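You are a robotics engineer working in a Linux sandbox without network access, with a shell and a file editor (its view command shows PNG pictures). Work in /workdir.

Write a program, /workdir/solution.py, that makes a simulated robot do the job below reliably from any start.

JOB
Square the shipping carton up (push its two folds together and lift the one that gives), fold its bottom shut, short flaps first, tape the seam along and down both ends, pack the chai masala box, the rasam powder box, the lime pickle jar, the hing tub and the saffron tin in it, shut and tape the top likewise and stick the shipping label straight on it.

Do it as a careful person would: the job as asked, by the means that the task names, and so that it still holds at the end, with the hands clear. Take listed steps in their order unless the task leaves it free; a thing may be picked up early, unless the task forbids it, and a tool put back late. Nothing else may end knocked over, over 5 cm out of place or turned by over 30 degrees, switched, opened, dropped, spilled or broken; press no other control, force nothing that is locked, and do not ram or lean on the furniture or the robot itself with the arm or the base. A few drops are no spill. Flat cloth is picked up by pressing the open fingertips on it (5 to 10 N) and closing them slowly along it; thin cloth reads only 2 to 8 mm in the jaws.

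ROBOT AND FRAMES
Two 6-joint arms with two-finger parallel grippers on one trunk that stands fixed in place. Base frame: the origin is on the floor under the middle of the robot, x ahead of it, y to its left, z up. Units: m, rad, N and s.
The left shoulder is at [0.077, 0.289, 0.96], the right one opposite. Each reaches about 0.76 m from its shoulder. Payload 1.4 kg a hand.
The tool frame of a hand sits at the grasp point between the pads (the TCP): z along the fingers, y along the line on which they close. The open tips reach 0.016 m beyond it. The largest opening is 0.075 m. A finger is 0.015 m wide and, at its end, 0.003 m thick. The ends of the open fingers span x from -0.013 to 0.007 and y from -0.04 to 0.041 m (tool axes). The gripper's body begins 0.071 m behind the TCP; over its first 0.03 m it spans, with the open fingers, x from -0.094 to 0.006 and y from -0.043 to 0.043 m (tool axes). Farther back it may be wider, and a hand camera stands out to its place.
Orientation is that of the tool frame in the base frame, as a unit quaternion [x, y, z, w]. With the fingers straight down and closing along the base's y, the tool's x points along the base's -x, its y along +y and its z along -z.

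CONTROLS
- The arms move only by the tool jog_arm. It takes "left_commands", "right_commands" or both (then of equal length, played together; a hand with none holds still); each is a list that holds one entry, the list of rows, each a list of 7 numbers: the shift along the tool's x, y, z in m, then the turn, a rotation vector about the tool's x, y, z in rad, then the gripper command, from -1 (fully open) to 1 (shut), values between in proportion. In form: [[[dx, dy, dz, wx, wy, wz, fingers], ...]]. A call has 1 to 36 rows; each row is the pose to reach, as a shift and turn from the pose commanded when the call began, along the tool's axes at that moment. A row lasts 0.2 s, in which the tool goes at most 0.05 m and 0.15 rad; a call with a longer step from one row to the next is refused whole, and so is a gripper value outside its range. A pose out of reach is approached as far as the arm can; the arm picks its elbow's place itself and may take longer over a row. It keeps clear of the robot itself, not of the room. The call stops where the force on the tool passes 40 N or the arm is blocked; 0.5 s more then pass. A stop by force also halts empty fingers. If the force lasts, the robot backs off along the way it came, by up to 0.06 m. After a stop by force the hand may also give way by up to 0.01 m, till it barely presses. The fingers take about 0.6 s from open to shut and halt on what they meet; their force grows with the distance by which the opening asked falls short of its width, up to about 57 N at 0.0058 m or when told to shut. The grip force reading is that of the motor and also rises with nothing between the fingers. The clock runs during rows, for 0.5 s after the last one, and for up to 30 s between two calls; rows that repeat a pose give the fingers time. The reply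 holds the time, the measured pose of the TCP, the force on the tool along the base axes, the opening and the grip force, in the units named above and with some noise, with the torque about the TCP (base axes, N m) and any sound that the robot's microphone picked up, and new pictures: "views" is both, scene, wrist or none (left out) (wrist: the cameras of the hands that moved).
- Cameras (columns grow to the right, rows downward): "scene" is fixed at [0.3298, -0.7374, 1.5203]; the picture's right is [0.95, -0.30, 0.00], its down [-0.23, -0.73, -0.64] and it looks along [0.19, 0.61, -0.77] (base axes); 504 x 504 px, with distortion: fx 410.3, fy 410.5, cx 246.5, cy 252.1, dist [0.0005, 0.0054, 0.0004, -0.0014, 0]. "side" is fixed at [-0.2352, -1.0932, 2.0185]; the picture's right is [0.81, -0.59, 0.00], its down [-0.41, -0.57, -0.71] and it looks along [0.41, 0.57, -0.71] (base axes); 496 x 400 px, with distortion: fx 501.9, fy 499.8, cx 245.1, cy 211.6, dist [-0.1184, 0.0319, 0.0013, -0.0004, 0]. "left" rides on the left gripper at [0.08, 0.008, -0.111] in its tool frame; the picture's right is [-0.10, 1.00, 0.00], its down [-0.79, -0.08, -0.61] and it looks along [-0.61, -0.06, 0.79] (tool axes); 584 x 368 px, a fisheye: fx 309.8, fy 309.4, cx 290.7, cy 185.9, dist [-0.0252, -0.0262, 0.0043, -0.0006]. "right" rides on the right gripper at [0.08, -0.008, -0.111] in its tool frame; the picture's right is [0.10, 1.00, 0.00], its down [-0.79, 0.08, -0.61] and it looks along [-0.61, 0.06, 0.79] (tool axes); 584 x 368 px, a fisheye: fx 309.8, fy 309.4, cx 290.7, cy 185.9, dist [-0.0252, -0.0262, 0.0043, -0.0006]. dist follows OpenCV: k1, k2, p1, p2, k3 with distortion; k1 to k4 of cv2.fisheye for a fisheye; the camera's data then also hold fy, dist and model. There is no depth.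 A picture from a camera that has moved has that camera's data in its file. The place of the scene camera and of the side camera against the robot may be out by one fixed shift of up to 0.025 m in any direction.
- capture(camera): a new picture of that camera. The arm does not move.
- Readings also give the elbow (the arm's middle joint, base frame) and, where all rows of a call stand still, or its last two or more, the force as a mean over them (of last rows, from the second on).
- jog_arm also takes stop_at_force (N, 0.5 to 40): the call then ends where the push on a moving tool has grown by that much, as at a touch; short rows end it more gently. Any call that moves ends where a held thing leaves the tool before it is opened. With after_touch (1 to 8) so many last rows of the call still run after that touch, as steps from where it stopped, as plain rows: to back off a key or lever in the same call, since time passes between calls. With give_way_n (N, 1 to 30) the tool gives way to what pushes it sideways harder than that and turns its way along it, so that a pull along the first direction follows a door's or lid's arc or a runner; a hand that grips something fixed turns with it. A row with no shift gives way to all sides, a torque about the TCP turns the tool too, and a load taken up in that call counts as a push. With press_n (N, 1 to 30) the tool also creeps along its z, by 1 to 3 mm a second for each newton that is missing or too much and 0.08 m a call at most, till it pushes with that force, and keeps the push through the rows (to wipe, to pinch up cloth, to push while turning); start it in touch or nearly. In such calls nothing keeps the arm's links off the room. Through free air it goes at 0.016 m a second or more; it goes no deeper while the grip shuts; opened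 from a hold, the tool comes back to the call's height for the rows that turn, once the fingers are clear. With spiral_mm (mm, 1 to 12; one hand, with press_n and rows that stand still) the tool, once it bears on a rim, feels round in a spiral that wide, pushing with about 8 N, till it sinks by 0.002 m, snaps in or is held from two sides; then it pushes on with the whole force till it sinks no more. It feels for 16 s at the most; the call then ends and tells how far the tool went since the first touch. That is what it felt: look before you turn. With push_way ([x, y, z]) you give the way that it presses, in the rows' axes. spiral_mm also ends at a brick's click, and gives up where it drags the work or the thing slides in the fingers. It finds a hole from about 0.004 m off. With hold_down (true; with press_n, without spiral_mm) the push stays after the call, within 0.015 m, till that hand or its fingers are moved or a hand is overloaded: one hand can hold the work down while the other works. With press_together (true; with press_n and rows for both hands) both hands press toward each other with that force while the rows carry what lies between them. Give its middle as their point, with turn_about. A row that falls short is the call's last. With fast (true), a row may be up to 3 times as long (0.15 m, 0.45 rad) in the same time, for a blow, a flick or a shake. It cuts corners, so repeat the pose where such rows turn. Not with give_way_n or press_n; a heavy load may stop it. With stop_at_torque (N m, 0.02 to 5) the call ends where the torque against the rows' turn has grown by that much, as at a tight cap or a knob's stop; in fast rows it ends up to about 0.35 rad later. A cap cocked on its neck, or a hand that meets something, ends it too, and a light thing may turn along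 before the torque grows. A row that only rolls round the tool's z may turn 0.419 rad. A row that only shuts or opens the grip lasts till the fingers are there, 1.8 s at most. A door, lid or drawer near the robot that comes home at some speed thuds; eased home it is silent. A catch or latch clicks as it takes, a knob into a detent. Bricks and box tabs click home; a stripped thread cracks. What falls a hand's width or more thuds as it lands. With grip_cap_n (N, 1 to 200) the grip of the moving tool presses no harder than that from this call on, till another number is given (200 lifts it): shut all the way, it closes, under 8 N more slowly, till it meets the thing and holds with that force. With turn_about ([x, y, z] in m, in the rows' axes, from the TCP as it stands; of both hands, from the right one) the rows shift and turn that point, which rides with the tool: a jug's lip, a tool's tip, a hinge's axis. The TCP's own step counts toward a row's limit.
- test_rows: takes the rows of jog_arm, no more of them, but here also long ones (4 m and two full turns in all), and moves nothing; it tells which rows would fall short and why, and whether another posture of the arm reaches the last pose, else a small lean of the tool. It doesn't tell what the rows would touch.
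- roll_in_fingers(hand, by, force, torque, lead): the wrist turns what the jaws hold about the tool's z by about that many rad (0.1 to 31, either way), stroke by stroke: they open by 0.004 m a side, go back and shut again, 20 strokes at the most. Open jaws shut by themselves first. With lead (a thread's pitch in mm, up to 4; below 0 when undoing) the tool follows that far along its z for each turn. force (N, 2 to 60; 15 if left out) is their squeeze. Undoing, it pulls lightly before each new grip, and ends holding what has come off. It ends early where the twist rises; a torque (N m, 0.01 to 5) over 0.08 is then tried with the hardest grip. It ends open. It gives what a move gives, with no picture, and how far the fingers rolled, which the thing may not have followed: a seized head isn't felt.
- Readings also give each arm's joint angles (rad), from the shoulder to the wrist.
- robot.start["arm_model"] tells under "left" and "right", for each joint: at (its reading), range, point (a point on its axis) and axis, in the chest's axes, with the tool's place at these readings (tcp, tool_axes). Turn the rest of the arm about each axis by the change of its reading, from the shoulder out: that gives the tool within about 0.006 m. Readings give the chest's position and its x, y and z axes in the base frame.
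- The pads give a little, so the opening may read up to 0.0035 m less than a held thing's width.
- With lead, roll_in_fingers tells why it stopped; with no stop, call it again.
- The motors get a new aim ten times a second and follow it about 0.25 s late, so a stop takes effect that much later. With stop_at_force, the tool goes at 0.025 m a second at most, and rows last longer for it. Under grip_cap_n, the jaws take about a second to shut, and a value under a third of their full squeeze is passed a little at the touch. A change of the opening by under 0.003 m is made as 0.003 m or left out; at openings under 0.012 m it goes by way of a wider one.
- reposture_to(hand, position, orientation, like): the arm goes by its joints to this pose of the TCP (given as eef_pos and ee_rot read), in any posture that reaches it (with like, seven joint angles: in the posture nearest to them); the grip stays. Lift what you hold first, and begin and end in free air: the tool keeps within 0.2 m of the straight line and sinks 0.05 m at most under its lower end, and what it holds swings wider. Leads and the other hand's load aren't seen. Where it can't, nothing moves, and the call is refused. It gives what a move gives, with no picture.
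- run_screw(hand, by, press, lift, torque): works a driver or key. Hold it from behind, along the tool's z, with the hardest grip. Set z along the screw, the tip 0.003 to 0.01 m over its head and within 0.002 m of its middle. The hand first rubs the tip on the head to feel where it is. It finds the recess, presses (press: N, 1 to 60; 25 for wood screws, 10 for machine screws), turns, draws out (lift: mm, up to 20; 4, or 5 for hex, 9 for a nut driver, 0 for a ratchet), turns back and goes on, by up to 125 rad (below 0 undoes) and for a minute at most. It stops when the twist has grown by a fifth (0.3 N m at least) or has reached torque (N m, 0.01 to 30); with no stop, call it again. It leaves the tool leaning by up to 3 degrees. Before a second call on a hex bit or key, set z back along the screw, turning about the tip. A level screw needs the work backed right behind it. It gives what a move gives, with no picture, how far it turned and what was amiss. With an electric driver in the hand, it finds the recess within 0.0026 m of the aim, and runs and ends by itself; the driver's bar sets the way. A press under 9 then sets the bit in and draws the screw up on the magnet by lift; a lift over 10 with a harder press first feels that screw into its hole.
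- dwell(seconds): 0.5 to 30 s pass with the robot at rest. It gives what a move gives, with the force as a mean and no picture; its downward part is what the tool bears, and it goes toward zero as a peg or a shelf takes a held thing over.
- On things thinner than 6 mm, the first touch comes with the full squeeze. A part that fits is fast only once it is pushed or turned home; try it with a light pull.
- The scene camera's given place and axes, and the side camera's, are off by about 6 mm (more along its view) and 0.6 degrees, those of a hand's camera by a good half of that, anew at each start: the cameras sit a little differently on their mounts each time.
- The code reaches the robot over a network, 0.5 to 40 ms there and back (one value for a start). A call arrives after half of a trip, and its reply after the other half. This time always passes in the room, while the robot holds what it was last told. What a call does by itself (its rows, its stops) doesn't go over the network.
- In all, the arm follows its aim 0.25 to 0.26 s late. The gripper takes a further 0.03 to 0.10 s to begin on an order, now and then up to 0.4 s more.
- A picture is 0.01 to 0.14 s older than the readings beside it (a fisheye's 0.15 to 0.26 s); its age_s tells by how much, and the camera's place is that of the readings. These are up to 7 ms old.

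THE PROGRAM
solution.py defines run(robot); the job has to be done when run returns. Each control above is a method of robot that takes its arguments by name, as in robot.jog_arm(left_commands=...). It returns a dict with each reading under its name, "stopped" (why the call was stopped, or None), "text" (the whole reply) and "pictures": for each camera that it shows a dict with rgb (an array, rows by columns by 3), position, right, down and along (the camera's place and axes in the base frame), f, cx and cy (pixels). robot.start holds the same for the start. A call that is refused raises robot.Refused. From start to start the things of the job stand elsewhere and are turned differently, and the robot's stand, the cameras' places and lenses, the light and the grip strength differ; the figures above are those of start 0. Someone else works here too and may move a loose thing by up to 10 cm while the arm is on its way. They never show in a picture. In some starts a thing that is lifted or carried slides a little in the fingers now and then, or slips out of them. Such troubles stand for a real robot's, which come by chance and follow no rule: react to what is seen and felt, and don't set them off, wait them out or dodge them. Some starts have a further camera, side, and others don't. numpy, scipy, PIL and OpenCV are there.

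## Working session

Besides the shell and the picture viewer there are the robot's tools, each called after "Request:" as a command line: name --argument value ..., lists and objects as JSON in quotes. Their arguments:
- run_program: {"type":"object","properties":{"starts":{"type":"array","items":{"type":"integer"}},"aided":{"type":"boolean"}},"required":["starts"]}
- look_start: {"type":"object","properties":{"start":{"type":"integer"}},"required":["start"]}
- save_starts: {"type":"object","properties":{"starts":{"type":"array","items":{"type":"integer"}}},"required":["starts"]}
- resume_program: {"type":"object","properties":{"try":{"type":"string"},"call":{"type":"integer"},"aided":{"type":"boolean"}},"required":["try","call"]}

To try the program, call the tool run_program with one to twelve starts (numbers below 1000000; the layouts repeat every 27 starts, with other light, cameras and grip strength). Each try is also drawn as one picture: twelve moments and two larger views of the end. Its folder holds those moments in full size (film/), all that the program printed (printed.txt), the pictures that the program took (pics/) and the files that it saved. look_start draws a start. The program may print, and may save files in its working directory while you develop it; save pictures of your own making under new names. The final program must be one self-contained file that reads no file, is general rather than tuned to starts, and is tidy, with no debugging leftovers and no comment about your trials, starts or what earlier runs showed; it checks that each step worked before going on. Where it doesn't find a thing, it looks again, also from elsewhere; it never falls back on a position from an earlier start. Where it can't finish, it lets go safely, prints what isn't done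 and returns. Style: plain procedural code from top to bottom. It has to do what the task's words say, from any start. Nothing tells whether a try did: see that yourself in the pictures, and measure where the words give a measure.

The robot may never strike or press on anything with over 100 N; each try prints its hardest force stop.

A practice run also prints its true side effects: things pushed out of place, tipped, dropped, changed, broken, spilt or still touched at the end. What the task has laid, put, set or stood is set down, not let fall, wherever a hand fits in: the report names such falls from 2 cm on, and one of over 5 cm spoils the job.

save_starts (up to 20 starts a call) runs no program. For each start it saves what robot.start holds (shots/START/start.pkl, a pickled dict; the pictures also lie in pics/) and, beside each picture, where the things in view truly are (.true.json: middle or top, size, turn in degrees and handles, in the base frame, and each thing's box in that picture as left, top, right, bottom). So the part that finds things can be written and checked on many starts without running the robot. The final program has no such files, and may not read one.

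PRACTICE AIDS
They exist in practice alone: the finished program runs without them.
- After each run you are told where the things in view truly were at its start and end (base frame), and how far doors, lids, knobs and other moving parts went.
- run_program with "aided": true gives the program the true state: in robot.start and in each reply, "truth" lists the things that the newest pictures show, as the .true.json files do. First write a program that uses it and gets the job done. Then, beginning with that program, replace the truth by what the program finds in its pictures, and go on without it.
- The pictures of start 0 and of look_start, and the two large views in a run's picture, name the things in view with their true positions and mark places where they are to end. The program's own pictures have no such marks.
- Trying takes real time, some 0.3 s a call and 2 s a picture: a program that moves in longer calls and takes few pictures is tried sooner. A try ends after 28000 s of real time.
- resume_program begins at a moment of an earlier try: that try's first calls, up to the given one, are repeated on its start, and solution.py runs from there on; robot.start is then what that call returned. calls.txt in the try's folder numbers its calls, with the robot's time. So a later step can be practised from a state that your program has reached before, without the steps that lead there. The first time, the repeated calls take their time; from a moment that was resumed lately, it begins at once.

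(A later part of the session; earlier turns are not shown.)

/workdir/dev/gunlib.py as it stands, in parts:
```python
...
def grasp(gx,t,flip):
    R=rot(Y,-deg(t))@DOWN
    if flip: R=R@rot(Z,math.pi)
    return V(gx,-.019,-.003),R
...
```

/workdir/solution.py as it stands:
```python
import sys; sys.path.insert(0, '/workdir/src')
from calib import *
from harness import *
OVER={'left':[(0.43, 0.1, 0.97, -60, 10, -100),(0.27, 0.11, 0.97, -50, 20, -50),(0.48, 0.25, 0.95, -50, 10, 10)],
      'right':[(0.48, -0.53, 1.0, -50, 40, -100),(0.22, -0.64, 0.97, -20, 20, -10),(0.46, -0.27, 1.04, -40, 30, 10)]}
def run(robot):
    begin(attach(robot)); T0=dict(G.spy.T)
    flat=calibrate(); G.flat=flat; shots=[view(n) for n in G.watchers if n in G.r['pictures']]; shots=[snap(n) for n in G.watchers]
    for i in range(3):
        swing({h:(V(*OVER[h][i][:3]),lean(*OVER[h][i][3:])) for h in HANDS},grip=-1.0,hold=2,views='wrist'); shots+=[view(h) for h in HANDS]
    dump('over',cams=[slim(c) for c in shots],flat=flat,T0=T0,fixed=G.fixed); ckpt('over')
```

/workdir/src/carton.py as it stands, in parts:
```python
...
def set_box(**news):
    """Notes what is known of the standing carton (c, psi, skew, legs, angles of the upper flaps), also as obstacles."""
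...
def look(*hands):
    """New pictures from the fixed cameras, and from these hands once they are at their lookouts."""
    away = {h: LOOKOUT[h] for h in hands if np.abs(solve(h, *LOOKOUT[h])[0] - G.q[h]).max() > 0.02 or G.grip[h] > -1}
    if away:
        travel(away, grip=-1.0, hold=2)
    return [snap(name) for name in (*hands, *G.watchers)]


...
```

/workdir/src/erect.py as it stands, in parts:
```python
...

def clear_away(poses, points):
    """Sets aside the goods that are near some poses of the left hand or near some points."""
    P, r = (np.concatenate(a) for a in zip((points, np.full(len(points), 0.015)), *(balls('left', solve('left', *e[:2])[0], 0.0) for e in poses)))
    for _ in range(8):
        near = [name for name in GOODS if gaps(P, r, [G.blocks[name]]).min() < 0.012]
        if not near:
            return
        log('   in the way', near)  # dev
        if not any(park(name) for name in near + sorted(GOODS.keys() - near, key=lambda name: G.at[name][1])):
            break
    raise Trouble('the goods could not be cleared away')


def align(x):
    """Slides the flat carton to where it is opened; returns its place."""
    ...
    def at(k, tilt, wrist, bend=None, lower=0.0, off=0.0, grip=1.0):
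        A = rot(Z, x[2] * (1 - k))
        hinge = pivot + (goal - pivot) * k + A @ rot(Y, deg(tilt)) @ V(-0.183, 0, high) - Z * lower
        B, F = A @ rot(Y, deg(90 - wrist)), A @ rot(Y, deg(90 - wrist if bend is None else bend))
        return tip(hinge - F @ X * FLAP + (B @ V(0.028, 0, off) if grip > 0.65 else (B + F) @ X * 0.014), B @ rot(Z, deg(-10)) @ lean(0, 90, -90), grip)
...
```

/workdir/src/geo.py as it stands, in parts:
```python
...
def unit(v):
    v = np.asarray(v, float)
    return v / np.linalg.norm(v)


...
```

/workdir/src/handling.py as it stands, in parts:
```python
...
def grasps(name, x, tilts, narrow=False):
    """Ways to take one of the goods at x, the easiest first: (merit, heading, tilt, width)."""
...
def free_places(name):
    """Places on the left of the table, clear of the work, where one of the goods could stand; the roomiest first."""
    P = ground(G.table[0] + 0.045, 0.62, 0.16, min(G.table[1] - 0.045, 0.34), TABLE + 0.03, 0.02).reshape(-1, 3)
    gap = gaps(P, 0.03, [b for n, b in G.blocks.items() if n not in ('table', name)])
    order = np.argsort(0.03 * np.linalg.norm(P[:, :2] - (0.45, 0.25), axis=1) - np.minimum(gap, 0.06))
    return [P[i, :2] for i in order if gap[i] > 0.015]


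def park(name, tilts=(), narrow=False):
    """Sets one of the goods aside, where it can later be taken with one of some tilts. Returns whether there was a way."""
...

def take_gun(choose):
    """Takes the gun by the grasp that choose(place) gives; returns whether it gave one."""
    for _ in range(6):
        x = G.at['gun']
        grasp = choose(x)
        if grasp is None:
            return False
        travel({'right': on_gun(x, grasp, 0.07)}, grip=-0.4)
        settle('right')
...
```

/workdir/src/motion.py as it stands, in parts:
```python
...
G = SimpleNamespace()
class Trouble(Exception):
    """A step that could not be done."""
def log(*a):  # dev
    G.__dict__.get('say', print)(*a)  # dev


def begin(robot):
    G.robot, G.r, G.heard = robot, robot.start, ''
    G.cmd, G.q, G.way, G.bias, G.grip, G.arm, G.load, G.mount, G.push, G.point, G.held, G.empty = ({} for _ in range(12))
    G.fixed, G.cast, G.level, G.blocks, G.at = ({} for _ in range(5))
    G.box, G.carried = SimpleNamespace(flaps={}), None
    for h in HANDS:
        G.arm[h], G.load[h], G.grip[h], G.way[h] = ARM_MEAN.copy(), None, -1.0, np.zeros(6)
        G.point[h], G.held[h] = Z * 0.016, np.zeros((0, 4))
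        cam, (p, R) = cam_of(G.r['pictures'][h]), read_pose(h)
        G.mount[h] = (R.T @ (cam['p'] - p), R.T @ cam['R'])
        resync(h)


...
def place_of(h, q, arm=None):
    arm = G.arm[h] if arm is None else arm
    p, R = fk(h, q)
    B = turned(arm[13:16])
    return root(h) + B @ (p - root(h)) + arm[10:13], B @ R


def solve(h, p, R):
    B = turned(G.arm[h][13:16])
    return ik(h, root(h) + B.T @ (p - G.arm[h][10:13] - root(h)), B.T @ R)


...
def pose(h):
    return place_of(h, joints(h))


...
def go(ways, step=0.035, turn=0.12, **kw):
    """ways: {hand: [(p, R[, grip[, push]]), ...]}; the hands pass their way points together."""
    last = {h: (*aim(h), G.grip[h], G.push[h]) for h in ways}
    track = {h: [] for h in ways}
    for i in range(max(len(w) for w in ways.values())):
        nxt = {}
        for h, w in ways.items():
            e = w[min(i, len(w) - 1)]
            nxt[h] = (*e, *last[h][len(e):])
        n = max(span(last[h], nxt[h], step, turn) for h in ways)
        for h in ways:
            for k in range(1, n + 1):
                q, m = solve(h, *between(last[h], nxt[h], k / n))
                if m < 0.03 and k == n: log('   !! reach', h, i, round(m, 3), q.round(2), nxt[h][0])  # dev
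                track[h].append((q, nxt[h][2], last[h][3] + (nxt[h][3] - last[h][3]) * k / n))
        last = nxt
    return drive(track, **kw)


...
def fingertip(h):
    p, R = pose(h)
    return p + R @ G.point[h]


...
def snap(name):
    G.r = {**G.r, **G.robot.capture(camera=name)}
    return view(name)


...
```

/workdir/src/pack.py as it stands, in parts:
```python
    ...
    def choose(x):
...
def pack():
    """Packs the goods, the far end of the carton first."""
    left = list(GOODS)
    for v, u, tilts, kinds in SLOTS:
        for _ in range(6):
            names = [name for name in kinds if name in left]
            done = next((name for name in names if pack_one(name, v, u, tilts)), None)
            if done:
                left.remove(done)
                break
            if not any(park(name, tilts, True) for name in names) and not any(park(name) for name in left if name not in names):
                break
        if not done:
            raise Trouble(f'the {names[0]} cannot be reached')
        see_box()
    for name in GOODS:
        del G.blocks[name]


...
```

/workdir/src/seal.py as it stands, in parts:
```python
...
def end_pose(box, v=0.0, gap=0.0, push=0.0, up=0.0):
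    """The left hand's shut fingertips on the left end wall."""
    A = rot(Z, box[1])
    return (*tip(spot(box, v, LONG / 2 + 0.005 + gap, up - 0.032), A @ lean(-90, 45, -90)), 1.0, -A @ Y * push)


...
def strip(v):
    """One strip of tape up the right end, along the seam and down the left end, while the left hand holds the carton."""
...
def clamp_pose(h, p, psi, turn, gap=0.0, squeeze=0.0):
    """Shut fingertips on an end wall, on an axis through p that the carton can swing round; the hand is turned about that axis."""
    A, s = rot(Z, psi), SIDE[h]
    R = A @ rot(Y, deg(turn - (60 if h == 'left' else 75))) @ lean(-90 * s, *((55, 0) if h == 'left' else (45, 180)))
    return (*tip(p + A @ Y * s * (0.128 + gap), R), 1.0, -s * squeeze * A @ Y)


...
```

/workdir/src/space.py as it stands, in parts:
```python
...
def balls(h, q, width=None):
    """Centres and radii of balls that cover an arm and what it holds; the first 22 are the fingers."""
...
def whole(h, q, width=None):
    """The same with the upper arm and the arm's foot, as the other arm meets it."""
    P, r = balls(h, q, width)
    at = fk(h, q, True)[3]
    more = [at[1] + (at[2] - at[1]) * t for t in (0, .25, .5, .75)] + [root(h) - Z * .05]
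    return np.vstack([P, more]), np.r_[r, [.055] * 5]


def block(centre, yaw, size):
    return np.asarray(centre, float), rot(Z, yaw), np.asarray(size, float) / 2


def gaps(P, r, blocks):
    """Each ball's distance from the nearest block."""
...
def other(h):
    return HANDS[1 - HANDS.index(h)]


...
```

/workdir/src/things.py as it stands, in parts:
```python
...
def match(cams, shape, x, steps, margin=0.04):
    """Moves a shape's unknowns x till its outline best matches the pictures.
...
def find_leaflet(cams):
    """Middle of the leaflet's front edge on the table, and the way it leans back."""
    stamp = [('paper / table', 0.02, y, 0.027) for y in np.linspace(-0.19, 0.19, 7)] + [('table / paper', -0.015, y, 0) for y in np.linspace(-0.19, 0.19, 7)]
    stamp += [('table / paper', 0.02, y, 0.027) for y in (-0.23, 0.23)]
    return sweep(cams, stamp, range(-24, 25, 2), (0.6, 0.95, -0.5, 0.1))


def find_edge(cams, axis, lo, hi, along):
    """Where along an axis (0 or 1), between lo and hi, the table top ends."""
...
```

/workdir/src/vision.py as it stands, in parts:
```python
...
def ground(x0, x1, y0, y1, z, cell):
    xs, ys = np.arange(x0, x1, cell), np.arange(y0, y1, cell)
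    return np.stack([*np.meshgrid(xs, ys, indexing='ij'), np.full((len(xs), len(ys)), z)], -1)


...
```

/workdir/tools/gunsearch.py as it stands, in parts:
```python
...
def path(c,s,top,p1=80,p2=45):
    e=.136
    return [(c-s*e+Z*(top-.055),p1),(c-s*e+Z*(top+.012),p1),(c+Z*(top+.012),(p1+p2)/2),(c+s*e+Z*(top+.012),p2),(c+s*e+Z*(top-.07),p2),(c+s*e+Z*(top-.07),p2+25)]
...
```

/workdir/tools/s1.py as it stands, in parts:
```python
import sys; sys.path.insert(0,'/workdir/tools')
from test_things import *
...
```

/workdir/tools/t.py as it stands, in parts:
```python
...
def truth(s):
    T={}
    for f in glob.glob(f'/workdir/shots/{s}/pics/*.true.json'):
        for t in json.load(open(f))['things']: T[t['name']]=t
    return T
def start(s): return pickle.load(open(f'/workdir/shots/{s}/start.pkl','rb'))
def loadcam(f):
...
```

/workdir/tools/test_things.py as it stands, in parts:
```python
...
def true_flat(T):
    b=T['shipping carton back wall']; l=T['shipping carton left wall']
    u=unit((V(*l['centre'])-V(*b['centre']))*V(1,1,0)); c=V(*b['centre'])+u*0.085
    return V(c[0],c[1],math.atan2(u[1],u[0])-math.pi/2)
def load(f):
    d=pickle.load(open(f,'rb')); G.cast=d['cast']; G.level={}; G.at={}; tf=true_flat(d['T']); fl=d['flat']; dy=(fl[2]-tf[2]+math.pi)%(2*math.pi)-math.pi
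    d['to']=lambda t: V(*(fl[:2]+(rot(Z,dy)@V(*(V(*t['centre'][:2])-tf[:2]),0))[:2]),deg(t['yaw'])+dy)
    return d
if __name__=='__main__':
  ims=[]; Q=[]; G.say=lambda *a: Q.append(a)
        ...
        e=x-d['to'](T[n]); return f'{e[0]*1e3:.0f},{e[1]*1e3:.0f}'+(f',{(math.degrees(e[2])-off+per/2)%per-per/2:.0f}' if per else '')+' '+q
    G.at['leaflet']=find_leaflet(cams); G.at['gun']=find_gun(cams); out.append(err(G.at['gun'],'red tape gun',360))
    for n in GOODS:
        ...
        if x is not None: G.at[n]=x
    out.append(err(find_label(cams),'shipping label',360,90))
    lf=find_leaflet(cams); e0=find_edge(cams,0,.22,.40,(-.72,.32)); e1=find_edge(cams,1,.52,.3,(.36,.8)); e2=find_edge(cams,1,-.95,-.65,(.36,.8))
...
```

```bash
cd /workdir && cat > src/harness.py <<'E'
import pickle, glob, time, os, traceback
def wrap(a,per=360): return (a+per/2)%per-per/2
class Spy:
    """Development harness: wraps the robot, logs to log.txt, keeps the truth apart from the program."""
    def __init__(s,robot,n=0):
        s.robot,s.n,s.T,s.seen,s.t,s.watch,s.fr,s.last=robot,n,{},{},0,False,None,''; s.Refused=robot.Refused; s.f=open('log.txt','a'); s.start=s.take(robot.start); s.k=n
    def take(s,r):
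        r=dict(r); t=r.pop('truth',None) or []
        for x in (t.get('things',t) if isinstance(t,dict) else t): s.T[x['name']]=x; s.seen[x['name']]=s.n
        s.t=r.get('t',s.t); return r
    def say(s,*a):
        s.f.write(f'[{s.n} {s.t:.0f}s] '+' '.join(f'{x:.4g}' if isinstance(x,float) else str(x) for x in a)+'\n'); s.f.flush()
    def __getattr__(s,name):
        fn=getattr(s.robot,name)
        def call(**kw):
            if s.watch and name=='jog_arm' and 'views' not in kw: kw['views']='scene'
            r=fn(**kw); s.n+=1; r=s.take(r)
            known=('stops so far','t:','left_','right_','chest','left joints','right joints')
            extra=[l for l in r['text'].split('\n') if l.strip() and not l.startswith(known)] if name!='capture' else []
            if extra or r.get('stopped'): s.say('   >>',' | '.join(extra)[:200])
            if s.watch and name=='jog_arm':
                st=s.state()
                if st!=s.last: s.say('     ~',st)
                s.last=st
            return r
        return call
    def fresh(s,n,age=6): return s.T.get(n) if s.n-s.seen.get(n,-99)<=age else None
    def state(s,age=0):
        C='shipping carton'; out=[f"{n[16:].replace(' flap','').replace(' bottom','B').replace(' top','T').replace(' wall','W')}={t['now']:.0f}" for n,t in sorted(s.T.items()) if 'now' in t and s.fresh(n,age) and ('wall' in n and 'left' in n or 'flap' in n and abs(t['now'])>1.5)]
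        t=s.fresh(C,age)
        return ' '.join(out)+(f" {t['centre']} yaw {t['yaw']} tilt {t['tilt']}" if t else '')
    def true_flat(s):
        b,l=s.T['shipping carton back wall'],s.T['shipping carton left wall']
        u=unit((V(*l['centre'])-V(*b['centre']))*V(1,1,0)); c=V(*b['centre'])+u*0.085
        return V(c[0],c[1],math.atan2(u[1],u[0])-math.pi/2)
    def framed(s,flat):
        try: s.fr=(s.true_flat(),V(*flat)); s.say('frame off',((s.fr[1]-s.fr[0])[:2]*1e3).round(),round(wrap(math.degrees(s.fr[1][2]-s.fr[0][2])),1))
        except KeyError: s.fr=(np.zeros(3),np.zeros(3))
    def to(s,p,yaw=0):
        tf,fl=s.fr; d=deg(wrap(math.degrees(fl[2]-tf[2])))
        return V(*(fl[:2]+(rot(Z,d)@V(p[0]-tf[0],p[1]-tf[1],0))[:2]),p[2] if len(p)>2 else 0),yaw+math.degrees(d)
    def thing(s,name):
        t=s.fresh({'gun':'red tape gun','label':'shipping label'}.get(name,name),12)
        if not t: return
        p,y=s.to(t['centre'],t['yaw']); x=G.at[name]
        s.say('     err',name,((x[:2]-p[:2])*1e3).round(),'' if name in GOODS and GOODS[name][3] else round(wrap(math.degrees(x[2])-y-(90 if name=='label' else 0),360 if name in('gun','label') else 180)),'tilt',t['tilt'])
    def keep(s,kind,cams,**d):
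        pickle.dump(dict(d,cams=[slim(c) for c in cams],cast=G.cast,level=G.level,T={k:v for k,v in s.T.items() if s.fresh(k)},fr=s.fr),open(f'd_{kind}_{s.n:03d}.pkl','wb'))
    def true_box(s):
        w={k:s.fresh('shipping carton'+k) for k in (' left wall',' right wall','',' back wall')}; P={k:s.to(t['centre'])[0] for k,t in w.items() if t}
        c=(P[' left wall']+P[' right wall'])/2 if ' left wall' in P and ' right wall' in P else (P['']+P[' back wall'])/2 if '' in P and ' back wall' in P else None
        t=w[''] or w[' back wall']
        return c,(wrap(s.to(t['centre'],t['yaw'])[1]+90,180) if t else None)
    def box(s,cams,best,free):
        n=best[0]; c,psi=s.true_box() if s.T else (None,None)
        s.say('   box',n['c'][:2].round(3),round(math.degrees(n['psi'])),*(f"{k}={math.degrees(n[k]) if k=='skew' else n[k]:.0f}" for k in free),f'{best[1]:.2f}/{best[2]:.2f}',
              'err',c is not None and ((n['c']-c)[:2]*1e3).round(),psi is not None and round(math.degrees(n['psi'])-psi),'|',s.state(6).split(' [')[0])
        s.keep('box',cams,best=best,free=free)
    def lying(s,cams,x,pure,cover):
        c,_=s.true_box() if s.T else (None,None)
        s.say('   lying',x[:2].round(3),np.degrees(x[2:]).round(),f'{pure:.2f}/{cover:.2f}','err',c is not None and ((x[:2]-c[:2])*1e3).round(),'|',s.state(6)); s.keep('lying',cams,x=x)
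    def flat(s,cams,x,pure,cover):
        try: t=s.true_flat(); p,y=s.to(t,math.degrees(t[2])); e=(((x-p)[:2]*1e3).round(),round(wrap(math.degrees(x[2])-y)))
        except KeyError: e=''
        s.say('   flat',x[:2].round(3),round(math.degrees(x[2])),f'{pure:.2f}/{cover:.2f}','err',*e)
    def gun(s,tag):
        if not s.T: return
        if not s.watch: snap('scene')
        t=s.fresh('red tape gun',0)
        if not t: return
        p,R=pose('right'); Rg=R@G.grasp[1].T; o=p-Rg@G.grasp[0]; A=rot(Z,G.box.psi)
        s.say('     gun',tag,'true-model vuz',(A.T@(s.to(t['centre'])[0]-o)*1e3).round(),'tilt',t['tilt'],round(math.degrees(math.acos(Rg[2,2]))),'roller',(A.T@(fingertip('right')-G.box.c)*1e3).round())
def slim(cam): return {k:v for k,v in cam.items() if k in('p','R','f','c','k','fish','rgb','name')}
def ckpt(name):
    d={k:v for k,v in G.__dict__.items() if k not in('robot','say','spy')}; d['_spy']={k:getattr(G.spy,k) for k in ('n','T','seen','fr')}
    pickle.dump(d,open(f'ck_{name}.pkl','wb')); log('== ckpt',name,'call',G.spy.n)
def devrun(robot,last=99,src=None,first=0,watch=()):
    spy=Spy(robot)
    if src:
        d=pickle.load(open(glob.glob(f'/workdir/runs/{src}/ck_{first}.pkl')[0],'rb')); spy.__dict__.update(d.pop('_spy')); G.__dict__.update(d); G.robot=spy
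    else: begin(spy)
    G.say,G.spy=spy.say,spy
    try:
        for i,(name,step) in enumerate(STEPS):
            if first<=i<=last:
                log('==',i,name); spy.watch=i in watch; step(); ckpt(i+1)
    except Trouble as e: log('TROUBLE',e)
    except Exception: log('CRASH',traceback.format_exc())
E
cat > tools/build.py <<'E'
#!/usr/bin/env python
"""build.py final | build.py 'devrun args'  -> solution.py ; always writes tools/built.py (dev, importable)"""
import sys,re
ORDER='geo motion space vision calib things carton scene handling erect fold seal pack job'.split()
def join(dev):
    imports,body=[],[]
    for m in ORDER+['harness']*dev:
        out=[]
        for l in open(f'/workdir/src/{m}.py').read().split('\n'):
            if re.match(r'from (%s) import \*'%'|'.join(ORDER),l): continue
            if re.match(r'(import|from) \S+',l): imports.append(l); continue
            if l.rstrip().endswith('# dev') and not dev: continue
            out.append(l)
        body.append('\n'.join(out).strip('\n'))
    std=sorted({l for l in imports if re.match(r'(import|from) (math|re|types|itertools|pickle)',l)},key=lambda l:(l[0]=='f',l)); rest=sorted(set(imports)-set(std),key=lambda l:(l[0]=='f',l))
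    head=open('/workdir/src/head.txt').read()
    return re.sub(r'\n{4,}','\n\n\n',head+'\n'.join(std)+'\n\n'+'\n'.join(rest)+'\n\n'+'\n\n\n'.join(body)+'\n')
open('/workdir/tools/built.py','w').write(join(True))
if len(sys.argv)>1:
    open('/workdir/solution.py','w').write(join(False) if sys.argv[1]=='final' else join(True)+f'def run(robot):\n    devrun(robot,{sys.argv[1]})\n')
E
echo '"""Sets up, packs, tapes and labels a shipping carton."""' > src/head.txt
cat > tools/dry.py <<'E'
"""Kinematic dry run over layouts: dry.py [layouts]; reports the least joint margin and room per stage."""
import sys,os,json,glob,inspect; sys.path.insert(0,'/workdir/tools')
import built as B
from built import *
def truth(s):
    T={}
    for f in glob.glob(f'/workdir/shots/{s}/pics/*.true.json'):
        for t in json.load(open(f))['things']: T[t['name']]=t
    return T
class Quiet:
    def __getattr__(s,n): return lambda *a,**k: None
def dry(s,verbose=False,last=99):
    T=truth(s); st=pickle.load(open(f'/workdir/shots/{s}/start.pkl','rb')); G.__dict__.clear(); begin(SimpleNamespace(start=st)); G.r=dict(G.r); G.spy=Quiet(); G.watchers=[]; out=[]; worst={}; rows=[0]
    G.say=lambda *a: (out.append(' '.join(map(str,a))) if verbose or '!!' in str(a[0]) and 'route' in str(a[0]) or 'in the way' in str(a[0]) else None)
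    b,l=T['shipping carton back wall'],T['shipping carton left wall']; u=unit((V(*l['centre'])-V(*b['centre']))*V(1,1,0)); flat=V(*(V(*b['centre'])+u*.085)[:2],math.atan2(u[1],u[0])-math.pi/2)
    def fdrive(track,push=None,**kw):
        who=[f.function for f in inspect.stack(0) if f.filename.endswith('built.py') and f.function not in('go','together','travel','fingers','settle','ease','rips','press','<genexpr>')][0]
        for h,tr in track.items():
            for e in tr[::2]+tr[-1:]:
                q=e[0]; G.grip[h]=e[1]; p,R=place_of(h,q); m=min((q-LIM[:,0]).min(),(LIM[:,1]-q).min(),q[2]-.24017); P,r=balls(h,q)
                near={n:gaps(P[22*(n in('table','feeder','label')):],r[22*(n in('table','feeder','label')):],[bl]).min() for n,bl in G.blocks.items() if n[:5] not in('wall ','flap ','carto') and not(n=='table' and len(G.held[h])) and not (who in('pick','put') and n==getattr(G,'cur',None)) and not(who in('take_gun','lay_gun') and n in('gun','handle'))}
                o=other(h); M=whole(o,track[o][min(len(track[o])-1,[id(x) for x in tr].index(id(e)))][0] if o in track else G.q[o]); near['mate']=(np.linalg.norm(P[:,None]-M[0],axis=2)-r[:,None]-M[1]).min()
                n=min(near,key=near.get); w=worst.setdefault((stage[0],who,h[0]),[9,9,''])
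                w[0]=min(w[0],m)
                if near[n]<w[1]: w[1:]=near[n],n
            G.q[h]=tr[-1][0]
        rows[0]+=len(tr)+2.5; G.heard+='rip'
        w=getattr(G,'want',.0215); G.r.update(left_width=w if who in('pick','put') else .003,right_width=.0215 if who=='take_gun' else .003,left_grasp_force=58,right_grasp_force=58)
        return G.r
    B.drive=fdrive; B.pose=aim; B.settle=lambda *a,**k:None; B.dwell=lambda t:None; B.snap=lambda n:None
    def cal():
        G.empty={h:45 for h in HANDS}; G.q={h:solve(h,*LOOKOUT[h])[0] for h in HANDS}; return flat
    B.calibrate=cal
    edge=EDGE.get(s%27,(.3,.4,-.76,.72))
    B.find_edge=lambda c,ax,lo,hi,al: edge[0] if ax==0 else edge[1] if lo>0 else edge[2]
    B.find_leaflet=lambda c: V(edge[3],-.22,0)
    def thing(c,n,*a):
        G.cur=n
        if n in G.at: return G.at[n]
        t=T.get({'gun':'red tape gun','label':'shipping label'}.get(n,n)) or dict(centre=(flat[0],flat[1]-.32),yaw=10)
        return V(*t['centre'][:2],deg(wrap(t['yaw']+90*(n=='label'))))
    B.spot_thing=B.find_good=thing; B.find_label=lambda c,*a: G.at['label']; B.match=lambda c,sh,x,*a:(x,1,1)
    def sflat(g):
        look(*HANDS); G.blocks['carton']=block((*g[:2],TABLE+.007),g[2],(.272,.41,.014)); return V(*g)
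    def sbox(*hands,free=()):
        look(*hands); G.box.sure=1
        for k in free:
            if k in('far','near') : G.box.flaps[k]=90
        return set_box()
    B.see_flat=sflat; B.see_box=sbox; B.see_lying=lambda g:(look(*HANDS) and g,1)
    ocrack,opick=ORIG; B.crack=lambda *a: ocrack(*a) or True
    def fpick(name,choose):
        def ch(x):
            g=choose(x); G.cur=name
            if g: G.want=g[3]-.001
            return g
        return opick(name,ch)
    B.pick=fpick; stage=[0]
    try:
        for i,(n,f) in enumerate(STEPS[:last+1]): stage[0]=i; f()
    except Trouble as e: out.append(f'TROUBLE {e}')
    bad=[f'{k[0]}:{k[1]}/{k[2]}'+(f' m{v[0]:.2f}' if v[0]<MM else '')+(f' {v[2]}{v[1]*1e3:.0f}' if v[1]<GG else '') for k,v in worst.items() if v[0]<MM or v[1]<GG]
    print(s,G.bench,G.work,f'{rows[0]*.2:.0f}s','|',', '.join(bad)); [print('     ',o) for o in out]
ORIG=(B.crack,B.pick); MM=float(os.environ.get('MM',.12)); GG=float(os.environ.get('GG',.002))
EDGE=pickle.load(open('/workdir/data/edges.pkl','rb')) if os.path.exists('/workdir/data/edges.pkl') else {}
if __name__=='__main__':
    for s in map(int,sys.argv[1:]): dry(s,'V' in os.environ,int(os.environ.get('LAST',99)))
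E
python3 tools/build.py; cat > /tmp/e.py <<'E'
import sys; sys.path.insert(0,'/workdir/tools')
from built import *
E={}
for f in sorted(glob.glob('/workdir/runs/079*/d_over.pkl')):
    d=pickle.load(open(f,'rb')); G.cast=d['cast']; G.level={}; G.at={}; cams=d['cams']; s=int(f.split('start')[1].split('/')[0])
    E[s]=(find_edge(cams,0,.22,.40,(-.72,.32)),find_edge(cams,1,.52,.3,(.36,.8)),find_edge(cams,1,-.95,-.65,(.36,.8)),find_leaflet(cams)[0]); print(s,np.round(E[s],3),d['T'].get('red tape gun',{}).get('centre'))
pickle.dump(E,open('/workdir/data/edges.pkl','wb'))
E
python3 /tmp/e.py; time V=1 python3 tools/dry.py 0 2>&1 | cut -c1-400 | grep -v 'gun at hover\|gripped\|  put\|pinch'
```

```text
0 [ 0.338  0.356 -0.84   0.805] [0.537, -0.576, 0.769]
1 [ 0.286  0.356 -0.846  0.715] [0.516, -0.582, 0.769]
10 [ 0.278  0.356 -0.838  0.715] [0.581, -0.571, 0.769]
11 [ 0.242  0.358 -0.836  0.71 ] [0.497, -0.564, 0.769]
12 [ 0.292  0.458 -0.738  0.76 ] [0.546, -0.471, 0.769]
2 [ 0.34   0.354 -0.844  0.71 ] [0.538, -0.591, 0.769]
3 [ 0.292  0.362 -0.834  0.74 ] [0.522, -0.612, 0.769]
4 [ 0.296  0.452 -0.734  0.765] [0.474, -0.471, 0.769]
6 [ 0.342  0.406 -0.792  0.8  ] [0.613, -0.516, 0.769]
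7 [ 0.304  0.36  -0.84   0.765] [0.608, -0.544, 0.769]
8 [ 0.228  0.41  -0.79   0.655] [0.442, -0.482, 0.769]
9 [ 0.288  0.352 -0.842  0.665] [0.485, -0.556, 0.769]
0 [ 0.47 -0.2 ] [ 0.443 -0.14 ] 106s | 
         places [ 0.47 -0.2 ] [ 0.443 -0.14 ] [ 0.46   -0.59    0.5934] (np.float64(0.33800000000000013), np.float64(0.35600000000000004), np.float64(-0.8399999999999999))
         in the way ['hing tub', 'lime pickle jar']
         in the way ['lime pickle jar']
         in the way ['lime pickle jar']
         in the way ['lime pickle jar']
         in the way ['lime pickle jar']
         in the way ['lime pickle jar']
         in the way ['lime pickle jar']
         in the way ['lime pickle jar']
      TROUBLE the goods could not be cleared away
real	0m1.927s
user	0m2.004s
sys	0m0.067s
```

```bash
cd /workdir && V=1 python3 tools/dry.py 0 2>&1 | cut -c1-200 | head -24; python3 - <<'E'
import sys; sys.path.insert(0,'/workdir/tools')
from dry import *
dry(0,False,0)
print({n:G.at[n].round(3) for n in GOODS}); print(np.round(grasps('lime pickle jar',G.at['lime pickle jar'],(20,10,30,0,40,50))[:5],3)); print(free_places('lime pickle jar')[:10])
E
```

```text
0 [ 0.47 -0.2 ] [ 0.443 -0.14 ] 106s | 
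         places [ 0.47 -0.2 ] [ 0.443 -0.14 ] [ 0.46   -0.59    0.5934] (np.float64(0.33800000000000013), np.float64(0.35600000000000004), np.float64(-0.8399999999999999))
         gun at hover [0. 0. 0.] 1 1
         gripped gun 0.0215 58
         in the way ['hing tub', 'lime pickle jar']
         gripped hing tub 0.039 0.04
         put hing tub 0.039 [0. 0. 0.]
         in the way ['lime pickle jar']
         gripped lime pickle jar 0.051 0.052
         put lime pickle jar 0.051 [0. 0. 0.]
         in the way ['lime pickle jar']
         gripped lime pickle jar 0.051 0.052
         put lime pickle jar 0.051 [0. 0. 0.]
         in the way ['lime pickle jar']
         gripped lime pickle jar 0.051 0.052
         put lime pickle jar 0.051 [0. 0. 0.]
         in the way ['lime pickle jar']
         gripped lime pickle jar 0.051 0.052
         put lime pickle jar 0.051 [0. 0. 0.]
         in the way ['lime pickle jar']
         gripped lime pickle jar 0.051 0.052
         put lime pickle jar 0.051 [0. 0. 0.]
         in the way ['lime pickle jar']
         gripped lime pickle jar 0.051 0.052
0 [ 0.47 -0.2 ] [ 0.443 -0.14 ] 106s | 
         in the way ['hing tub', 'lime pickle jar']
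         in the way ['lime pickle jar']
         in the way ['lime pickle jar']
         in the way ['lime pickle jar']
         in the way ['lime pickle jar']
         in the way ['lime pickle jar']
         in the way ['lime pickle jar']
         in the way ['lime pickle jar']
      TROUBLE the goods could not be cleared away
{'hing tub': array([0.443, 0.26 , 0.001]), 'saffron tin': array([ 0.573,  0.16 , -2.286]), 'lime pickle jar': array([0.483, 0.18 , 2.777]), 'chai masala box': array([0.561, 0.283, 2.129]), 'rasam powder box': array([0.375, 0.162, 2.304])}
[[  0.025 -15.     20.      0.052]
 [  0.025 -15.     10.      0.052]
 [  0.025 -15.     30.      0.052]
 [  0.025 -30.     20.      0.052]
 [  0.025 -30.     10.      0.052]]
[array([0.483, 0.18 ]), array([0.463, 0.18 ]), array([0.483, 0.16 ]), array([0.503, 0.2  ]), array([0.463, 0.16 ]), array([0.523, 0.22 ]), array([0.483, 0.2  ]), array([0.503, 0.22 ]), array([0.383, 0.3  ]), array([0.443, 0.18 ])]
```

```bash
cd /workdir && python3 - <<'E'
import sys; sys.path.insert(0,'/workdir/tools')
from dry import *
dry(5,False,-1)
G.work=V(.44,-.14)
for z,t,g in ((.1,0,.026),(.13,85,0),(.085,85,0),(.1,85,.03)):
  for h in HANDS:
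    e=clamp_pose(h,V(*G.work,TABLE+z),0,t,g); q,m=solve(h,*e[:2]); P,r=balls(h,q,0); low=P[:,2]-r<.83; i=np.argmax(SIDE[h]*P[:,1]*low-9*~low)
    print(h,z,t,round(m,2),q.round(2),'low',P[i].round(3),r[i],i,'minz',(P[:,2]-r).min().round(3))
for t in (0,25,50):
    e=end_pose((V(*G.work,.842),deg(t)),0,.03); q,m=solve('left',*e[:2]); P,r=balls('left',q,0); low=P[:,2]-r<.83; i=np.argmax(P[:,1]*low-9*~low); print(t,round(m,2),P[i].round(3),r[i],i)
E
```

```text
Traceback (most recent call last):
  File "<stdin>", line 3, in <module>
  File "/workdir/tools/dry.py", line 63, in dry
    print(s,G.bench,G.work,f'{rows[0]*.2:.0f}s','|',', '.join(bad)); [print('     ',o) for o in out]
            ^^^^^^^
AttributeError: 'types.SimpleNamespace' object has no attribute 'bench'
```

```bash
cd /workdir && sed -i "s/print(s,G.bench,G.work,/print(s,vars(G).get('bench'),vars(G).get('work'),/" tools/dry.py && python3 - <<'E'
import sys; sys.path.insert(0,'/workdir/tools')
from dry import *
dry(5,False,-1)
G.work=V(.44,-.14)
for z,t,g in ((.1,0,.026),(.13,85,0),(.085,85,0),(.1,85,.03)):
  for h in HANDS:
    e=clamp_pose(h,V(*G.work,TABLE+z),0,t,g); q,m=solve(h,*e[:2]); P,r=balls(h,q,0); low=P[:,2]-r<.83; i=np.argmax(SIDE[h]*P[:,1]*low-9*~low)
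    print(h,z,t,round(m,2),q.round(2),'low',P[i].round(3),r[i],i,'minz',(P[:,2]-r).min().round(3))
for t in (0,25,50):
    e=end_pose((V(*G.work,.842),deg(t)),0,.03); q,m=solve('left',*e[:2]); P,r=balls('left',q,0); low=P[:,2]-r<.83; i=np.argmax(P[:,1]*low-9*~low); print(t,round(m,2),P[i].round(3),r[i],i)
E
```

```text
5 None None 0s | 
left 0.1 0 0.31 [ 0.56  0.6   2.52 -1.23  1.13 -1.27] low [0.435 0.171 0.843] 0.019 35 minz 0.824
right 0.1 0 0.29 [-0.49  0.76  2.38 -0.96  0.33  1.18] low [ 0.346 -0.454  0.865] 0.04 32 minz 0.801
left 0.13 85 0.52 [ 0.4   0.86  1.2   0.89  0.56 -0.83] low [ 0.441 -0.007  0.869] 0.004 0 minz 0.857
right 0.13 85 0.17 [-0.31  0.85  1.38  1.36  0.88  1.17] low [ 0.442 -0.269  0.875] 0.004 0 minz 0.86
left 0.085 85 0.52 [ 0.4   0.92  1.27  0.76  0.56 -0.83] low [0.443 0.145 0.831] 0.019 35 minz 0.812
right 0.085 85 0.29 [-0.31  0.93  1.41  1.24  0.88  1.17] low [ 0.444 -0.395  0.847] 0.02 29 minz 0.815
left 0.1 85 0.51 [ 0.34  0.88  1.29  0.88  0.55 -0.94] low [0.443 0.175 0.846] 0.019 35 minz 0.827
right 0.1 85 0.16 [-0.38  0.96  1.31  1.37  0.91  1.09] low [ 0.442 -0.299  0.845] 0.004 0 minz 0.83
0 0.81 [0.438 0.034 0.825] 0.005 2
25 0.81 [0.383 0.025 0.825] 0.005 3
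50 0.37 [ 0.318 -0.014  0.825] 0.005 3
```

```bash
cd /workdir && cat > tools/sub.py <<'E'
def sub(f,a,b,n=1):
    f=f if f[0]=='/' else '/workdir/src/'+f
    s=open(f).read(); assert s.count(a)>=1,(f,a); open(f,'w').write(s.replace(a,b,n))
def cut(f,name,new):
    """replaces the top-level def name by new text"""
    import re
    f='/workdir/src/'+f; s=open(f).read(); m=re.search(r'^def %s\(.*?(?=^\S|\Z)'%name,s,re.S|re.M); assert m,name
    m=re.search(r'^def %s\([^\n]*\n(?:(?:[ \t][^\n]*)?\n)*'%name,s,re.M)
    open(f,'w').write(s[:m.start()]+(new.strip('\n')+'\n\n\n' if new else '')+s[m.end():])
E
python3 - <<'E'
import sys; sys.path.insert(0,'/workdir/tools')
from sub import *
sub('motion.py',"G.box, G.carried = SimpleNamespace(flaps={}), None","G.box, G.carried, G.needed = SimpleNamespace(flaps={}), None, np.zeros((0, 4))")
cut('handling.py','free_places','''
def in_the_way(place, high=0.075):
    """Whether a thing at some place would be near the room that the work on the carton needs."""
    return gaps(G.needed[:, :3], G.needed[:, 3], [block((*place[:2], TABLE + high / 2), 0, (0.05, 0.05, high))]).min(initial=1) < 0.012


def free_places(name):
    """Places on the left of the table, clear of the work, where one of the goods could stand; the roomiest first."""
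    P = ground(G.table[0] + 0.045, 0.64, 0.1, min(G.table[1] - 0.045, 0.36), TABLE + 0.03, 0.02).reshape(-1, 3)
    gap = gaps(P, 0.03, [b for n, b in G.blocks.items() if n not in ('table', name)])
    order = np.argsort(0.05 * np.linalg.norm(P[:, :2] - (0.45, 0.26), axis=1) - np.minimum(gap, 0.06))
    return [P[i, :2] for i in order if gap[i] > 0.015 and not in_the_way(P[i] - Y * 0.012, GOODS[name][2])]
''')
cut('erect.py','clear_away','''
def clear_away(poses, points):
    """Sets aside the goods that are near some poses of the left hand or near some points."""
    room_for = [np.column_stack(balls('left', solve('left', *e[:2])[0], 0.0)) for e in poses]
    G.needed = np.vstack([G.needed, np.column_stack([points, np.full(len(points), 0.015)]), *room_for])
    for _ in range(8):
        near = [name for name in GOODS if in_the_way(G.at[name], GOODS[name][2])]
        if not near:
            return
        log('   in the way', near)  # dev
        if not any(park(name) for name in near + sorted(GOODS.keys() - near, key=lambda name: G.at[name][1])):
            break
    raise Trouble('the goods could not be cleared away')
''')
sub('pack.py',"    left = list(GOODS)\n","    left, G.needed = list(GOODS), np.zeros((0, 4))\n")
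E
python3 tools/build.py; time V=1 python3 tools/dry.py 0 2>&1 | cut -c1-900 | grep -v 'gun at hover\|gripped\|  put\|pinch\|\[0. 0. 0.\]'
```

```text
0 [ 0.47 -0.2 ] [ 0.443 -0.14 ] 145s | 
         places [ 0.47 -0.2 ] [ 0.443 -0.14 ] [ 0.46   -0.59    0.5934] (np.float64(0.33800000000000013), np.float64(0.35600000000000004), np.float64(-0.8399999999999999))
         in the way ['hing tub', 'lime pickle jar']
         in the way ['lime pickle jar']
         drag [ 0.528 -0.24   0.   ] 0.025 -0.1 {'left': [array([12., 10.]), array([12., 10.])], 'right': [array([12., 30.]), array([12., 10.])]}
         in the way ['lime pickle jar']
         in the way ['lime pickle jar']
         in the way ['lime pickle jar']
         in the way ['lime pickle jar']
         in the way ['lime pickle jar']
         in the way ['lime pickle jar']
         in the way ['lime pickle jar']
         in the way ['lime pickle jar']
      TROUBLE the goods could not be cleared away
real	0m2.647s
user	0m2.690s
sys	0m0.075s
```

```bash
cd /workdir && python3 - <<'E'
import sys; sys.path.insert(0,'/workdir/tools')
from dry import *
dry(0,False,1)
print({n:G.at[n].round(3) for n in GOODS}); n='lime pickle jar'; print(free_places(n)[:10])
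g=gaps(G.needed[:, :3], G.needed[:, 3], [block((*G.at[n][:2], TABLE + .035), 0, (0.05, 0.05, .07))]); print(g.min(),g.argmin(),G.needed[g.argmin()],len(g))
E
```

```text
0 [ 0.47 -0.2 ] [ 0.443 -0.14 ] 145s | 
         in the way ['hing tub', 'lime pickle jar']
         in the way ['lime pickle jar']
         in the way ['lime pickle jar']
         in the way ['lime pickle jar']
         in the way ['lime pickle jar']
         in the way ['lime pickle jar']
         in the way ['lime pickle jar']
         in the way ['lime pickle jar']
         in the way ['lime pickle jar']
         in the way ['lime pickle jar']
      TROUBLE the goods could not be cleared away
{'hing tub': array([0.443, 0.26 , 0.001]), 'saffron tin': array([ 0.573,  0.16 , -2.286]), 'lime pickle jar': array([0.483, 0.14 , 2.163]), 'chai masala box': array([0.561, 0.283, 2.129]), 'rasam powder box': array([0.375, 0.162, 2.304])}
[array([0.483, 0.14 ]), array([0.503, 0.2  ]), array([0.623, 0.22 ]), array([0.523, 0.22 ]), array([0.503, 0.22 ]), array([0.383, 0.3  ]), array([0.503, 0.18 ])]
0.006941589105429028 141 [0.4456 0.1749 0.8305 0.019 ] 1004
```

```bash
cd /workdir && python3 - <<'E'
import sys; sys.path.insert(0,'/workdir/tools')
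from sub import *
sub('handling.py',"def in_the_way(place, high=0.075):","def in_the_way(place, high, margin):")
sub('handling.py',"(0.05, 0.05, high))]).min(initial=1) < 0.012","(0.05, 0.05, high))]).min(initial=1) < margin")
sub('handling.py',"not in_the_way(P[i] - Y * 0.012, GOODS[name][2])","not in_the_way(P[i], GOODS[name][2], 0.016)")
sub('erect.py',"in_the_way(G.at[name], GOODS[name][2])","in_the_way(G.at[name], GOODS[name][2], 0.008)")
E
python3 tools/build.py; time V=1 python3 tools/dry.py 0 2>&1 | cut -c1-900 | grep -v 'gun at hover\|gripped\|  put\|pinch\|\[0. 0. 0.\]'
```

```text
0 [ 0.47 -0.2 ] [ 0.443 -0.14 ] 719s | 1:bend_open/r m0.11, 3:fold_short/r m0.01, 3:leave_flap/l m0.09, 4:turn_box/r m0.02, 4:strip/r m0.10, 5:flip/r m0.03, 6:put/l m0.00 hing tub-1, 7:leave_flap/l m0.10
         places [ 0.47 -0.2 ] [ 0.443 -0.14 ] [ 0.46   -0.59    0.5934] (np.float64(0.33800000000000013), np.float64(0.35600000000000004), np.float64(-0.8399999999999999))
         in the way ['lime pickle jar']
         drag [ 0.528 -0.24   0.   ] 0.025 -0.1 {'left': [array([12., 10.]), array([12., 10.])], 'right': [array([12., 30.]), array([12., 10.])]}
         crack 29 0.417 0.0 0.035
         !! route right 0.004 [np.float64(0.117), np.float64(0.021)]
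         !! reach right 2 0.022 [-0.09  0.82  0.26  1.32  0.74 -0.78] [ 0.586  -0.2473  1.1325]
         laid [True, True, True, True, True, True]
         !! reach right 9 0.026 [-0.31  0.8   1.28  1.51  0.88  1.17] [ 0.445  -0.2793  0.9261]
         !! reach right 10 0.026 [-0.31  0.8   1.28  1.51  0.88  1.17] [ 0.445  -0.2793  0.9261]
         !! reach right 11 0.026 [-0.31  0.8   1.28  1.51  0.88  1.17] [ 0.445  -0.2793  0.9261]
         slot hing tub 0.005 -80 [ 0.021 15.    49.     0.04 ]
         slot saffron tin 0.001 -85 [  0.021 -15.     41.      0.046]
         slot lime pickle jar 0.007 -70 [ 0.025  0.    30.     0.052]
         slot chai masala box -0.008 -70 [  0.011 302.     13.      0.034]
         !! reach left 1 -0.045 [ 0.77  1.28  0.24  1.42  1.47 -0.44] [ 0.4404 -0.0676  0.865 ]
         !! reach left 2 -0.002 [ 0.75  1.35  0.24  1.35  1.47 -0.46] [ 0.453 -0.062  0.827]
         !! reach left 0 -0.032 [ 0.75  1.33  0.24  1.37  1.47 -0.46] [ 0.453 -0.062  0.84 ]
         !! reach left 1 -0.045 [ 0.77  1.28  0.24  1.42  1.47 -0.44] [ 0.4404 -0.0676  0.865 ]
         slot rasam powder box 0.007 -90 [  0.024 312.     13.      0.034]
         laid [True, True, True, True, True, True]
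real	0m9.501s
user	0m9.120s
sys	0m0.056s
```

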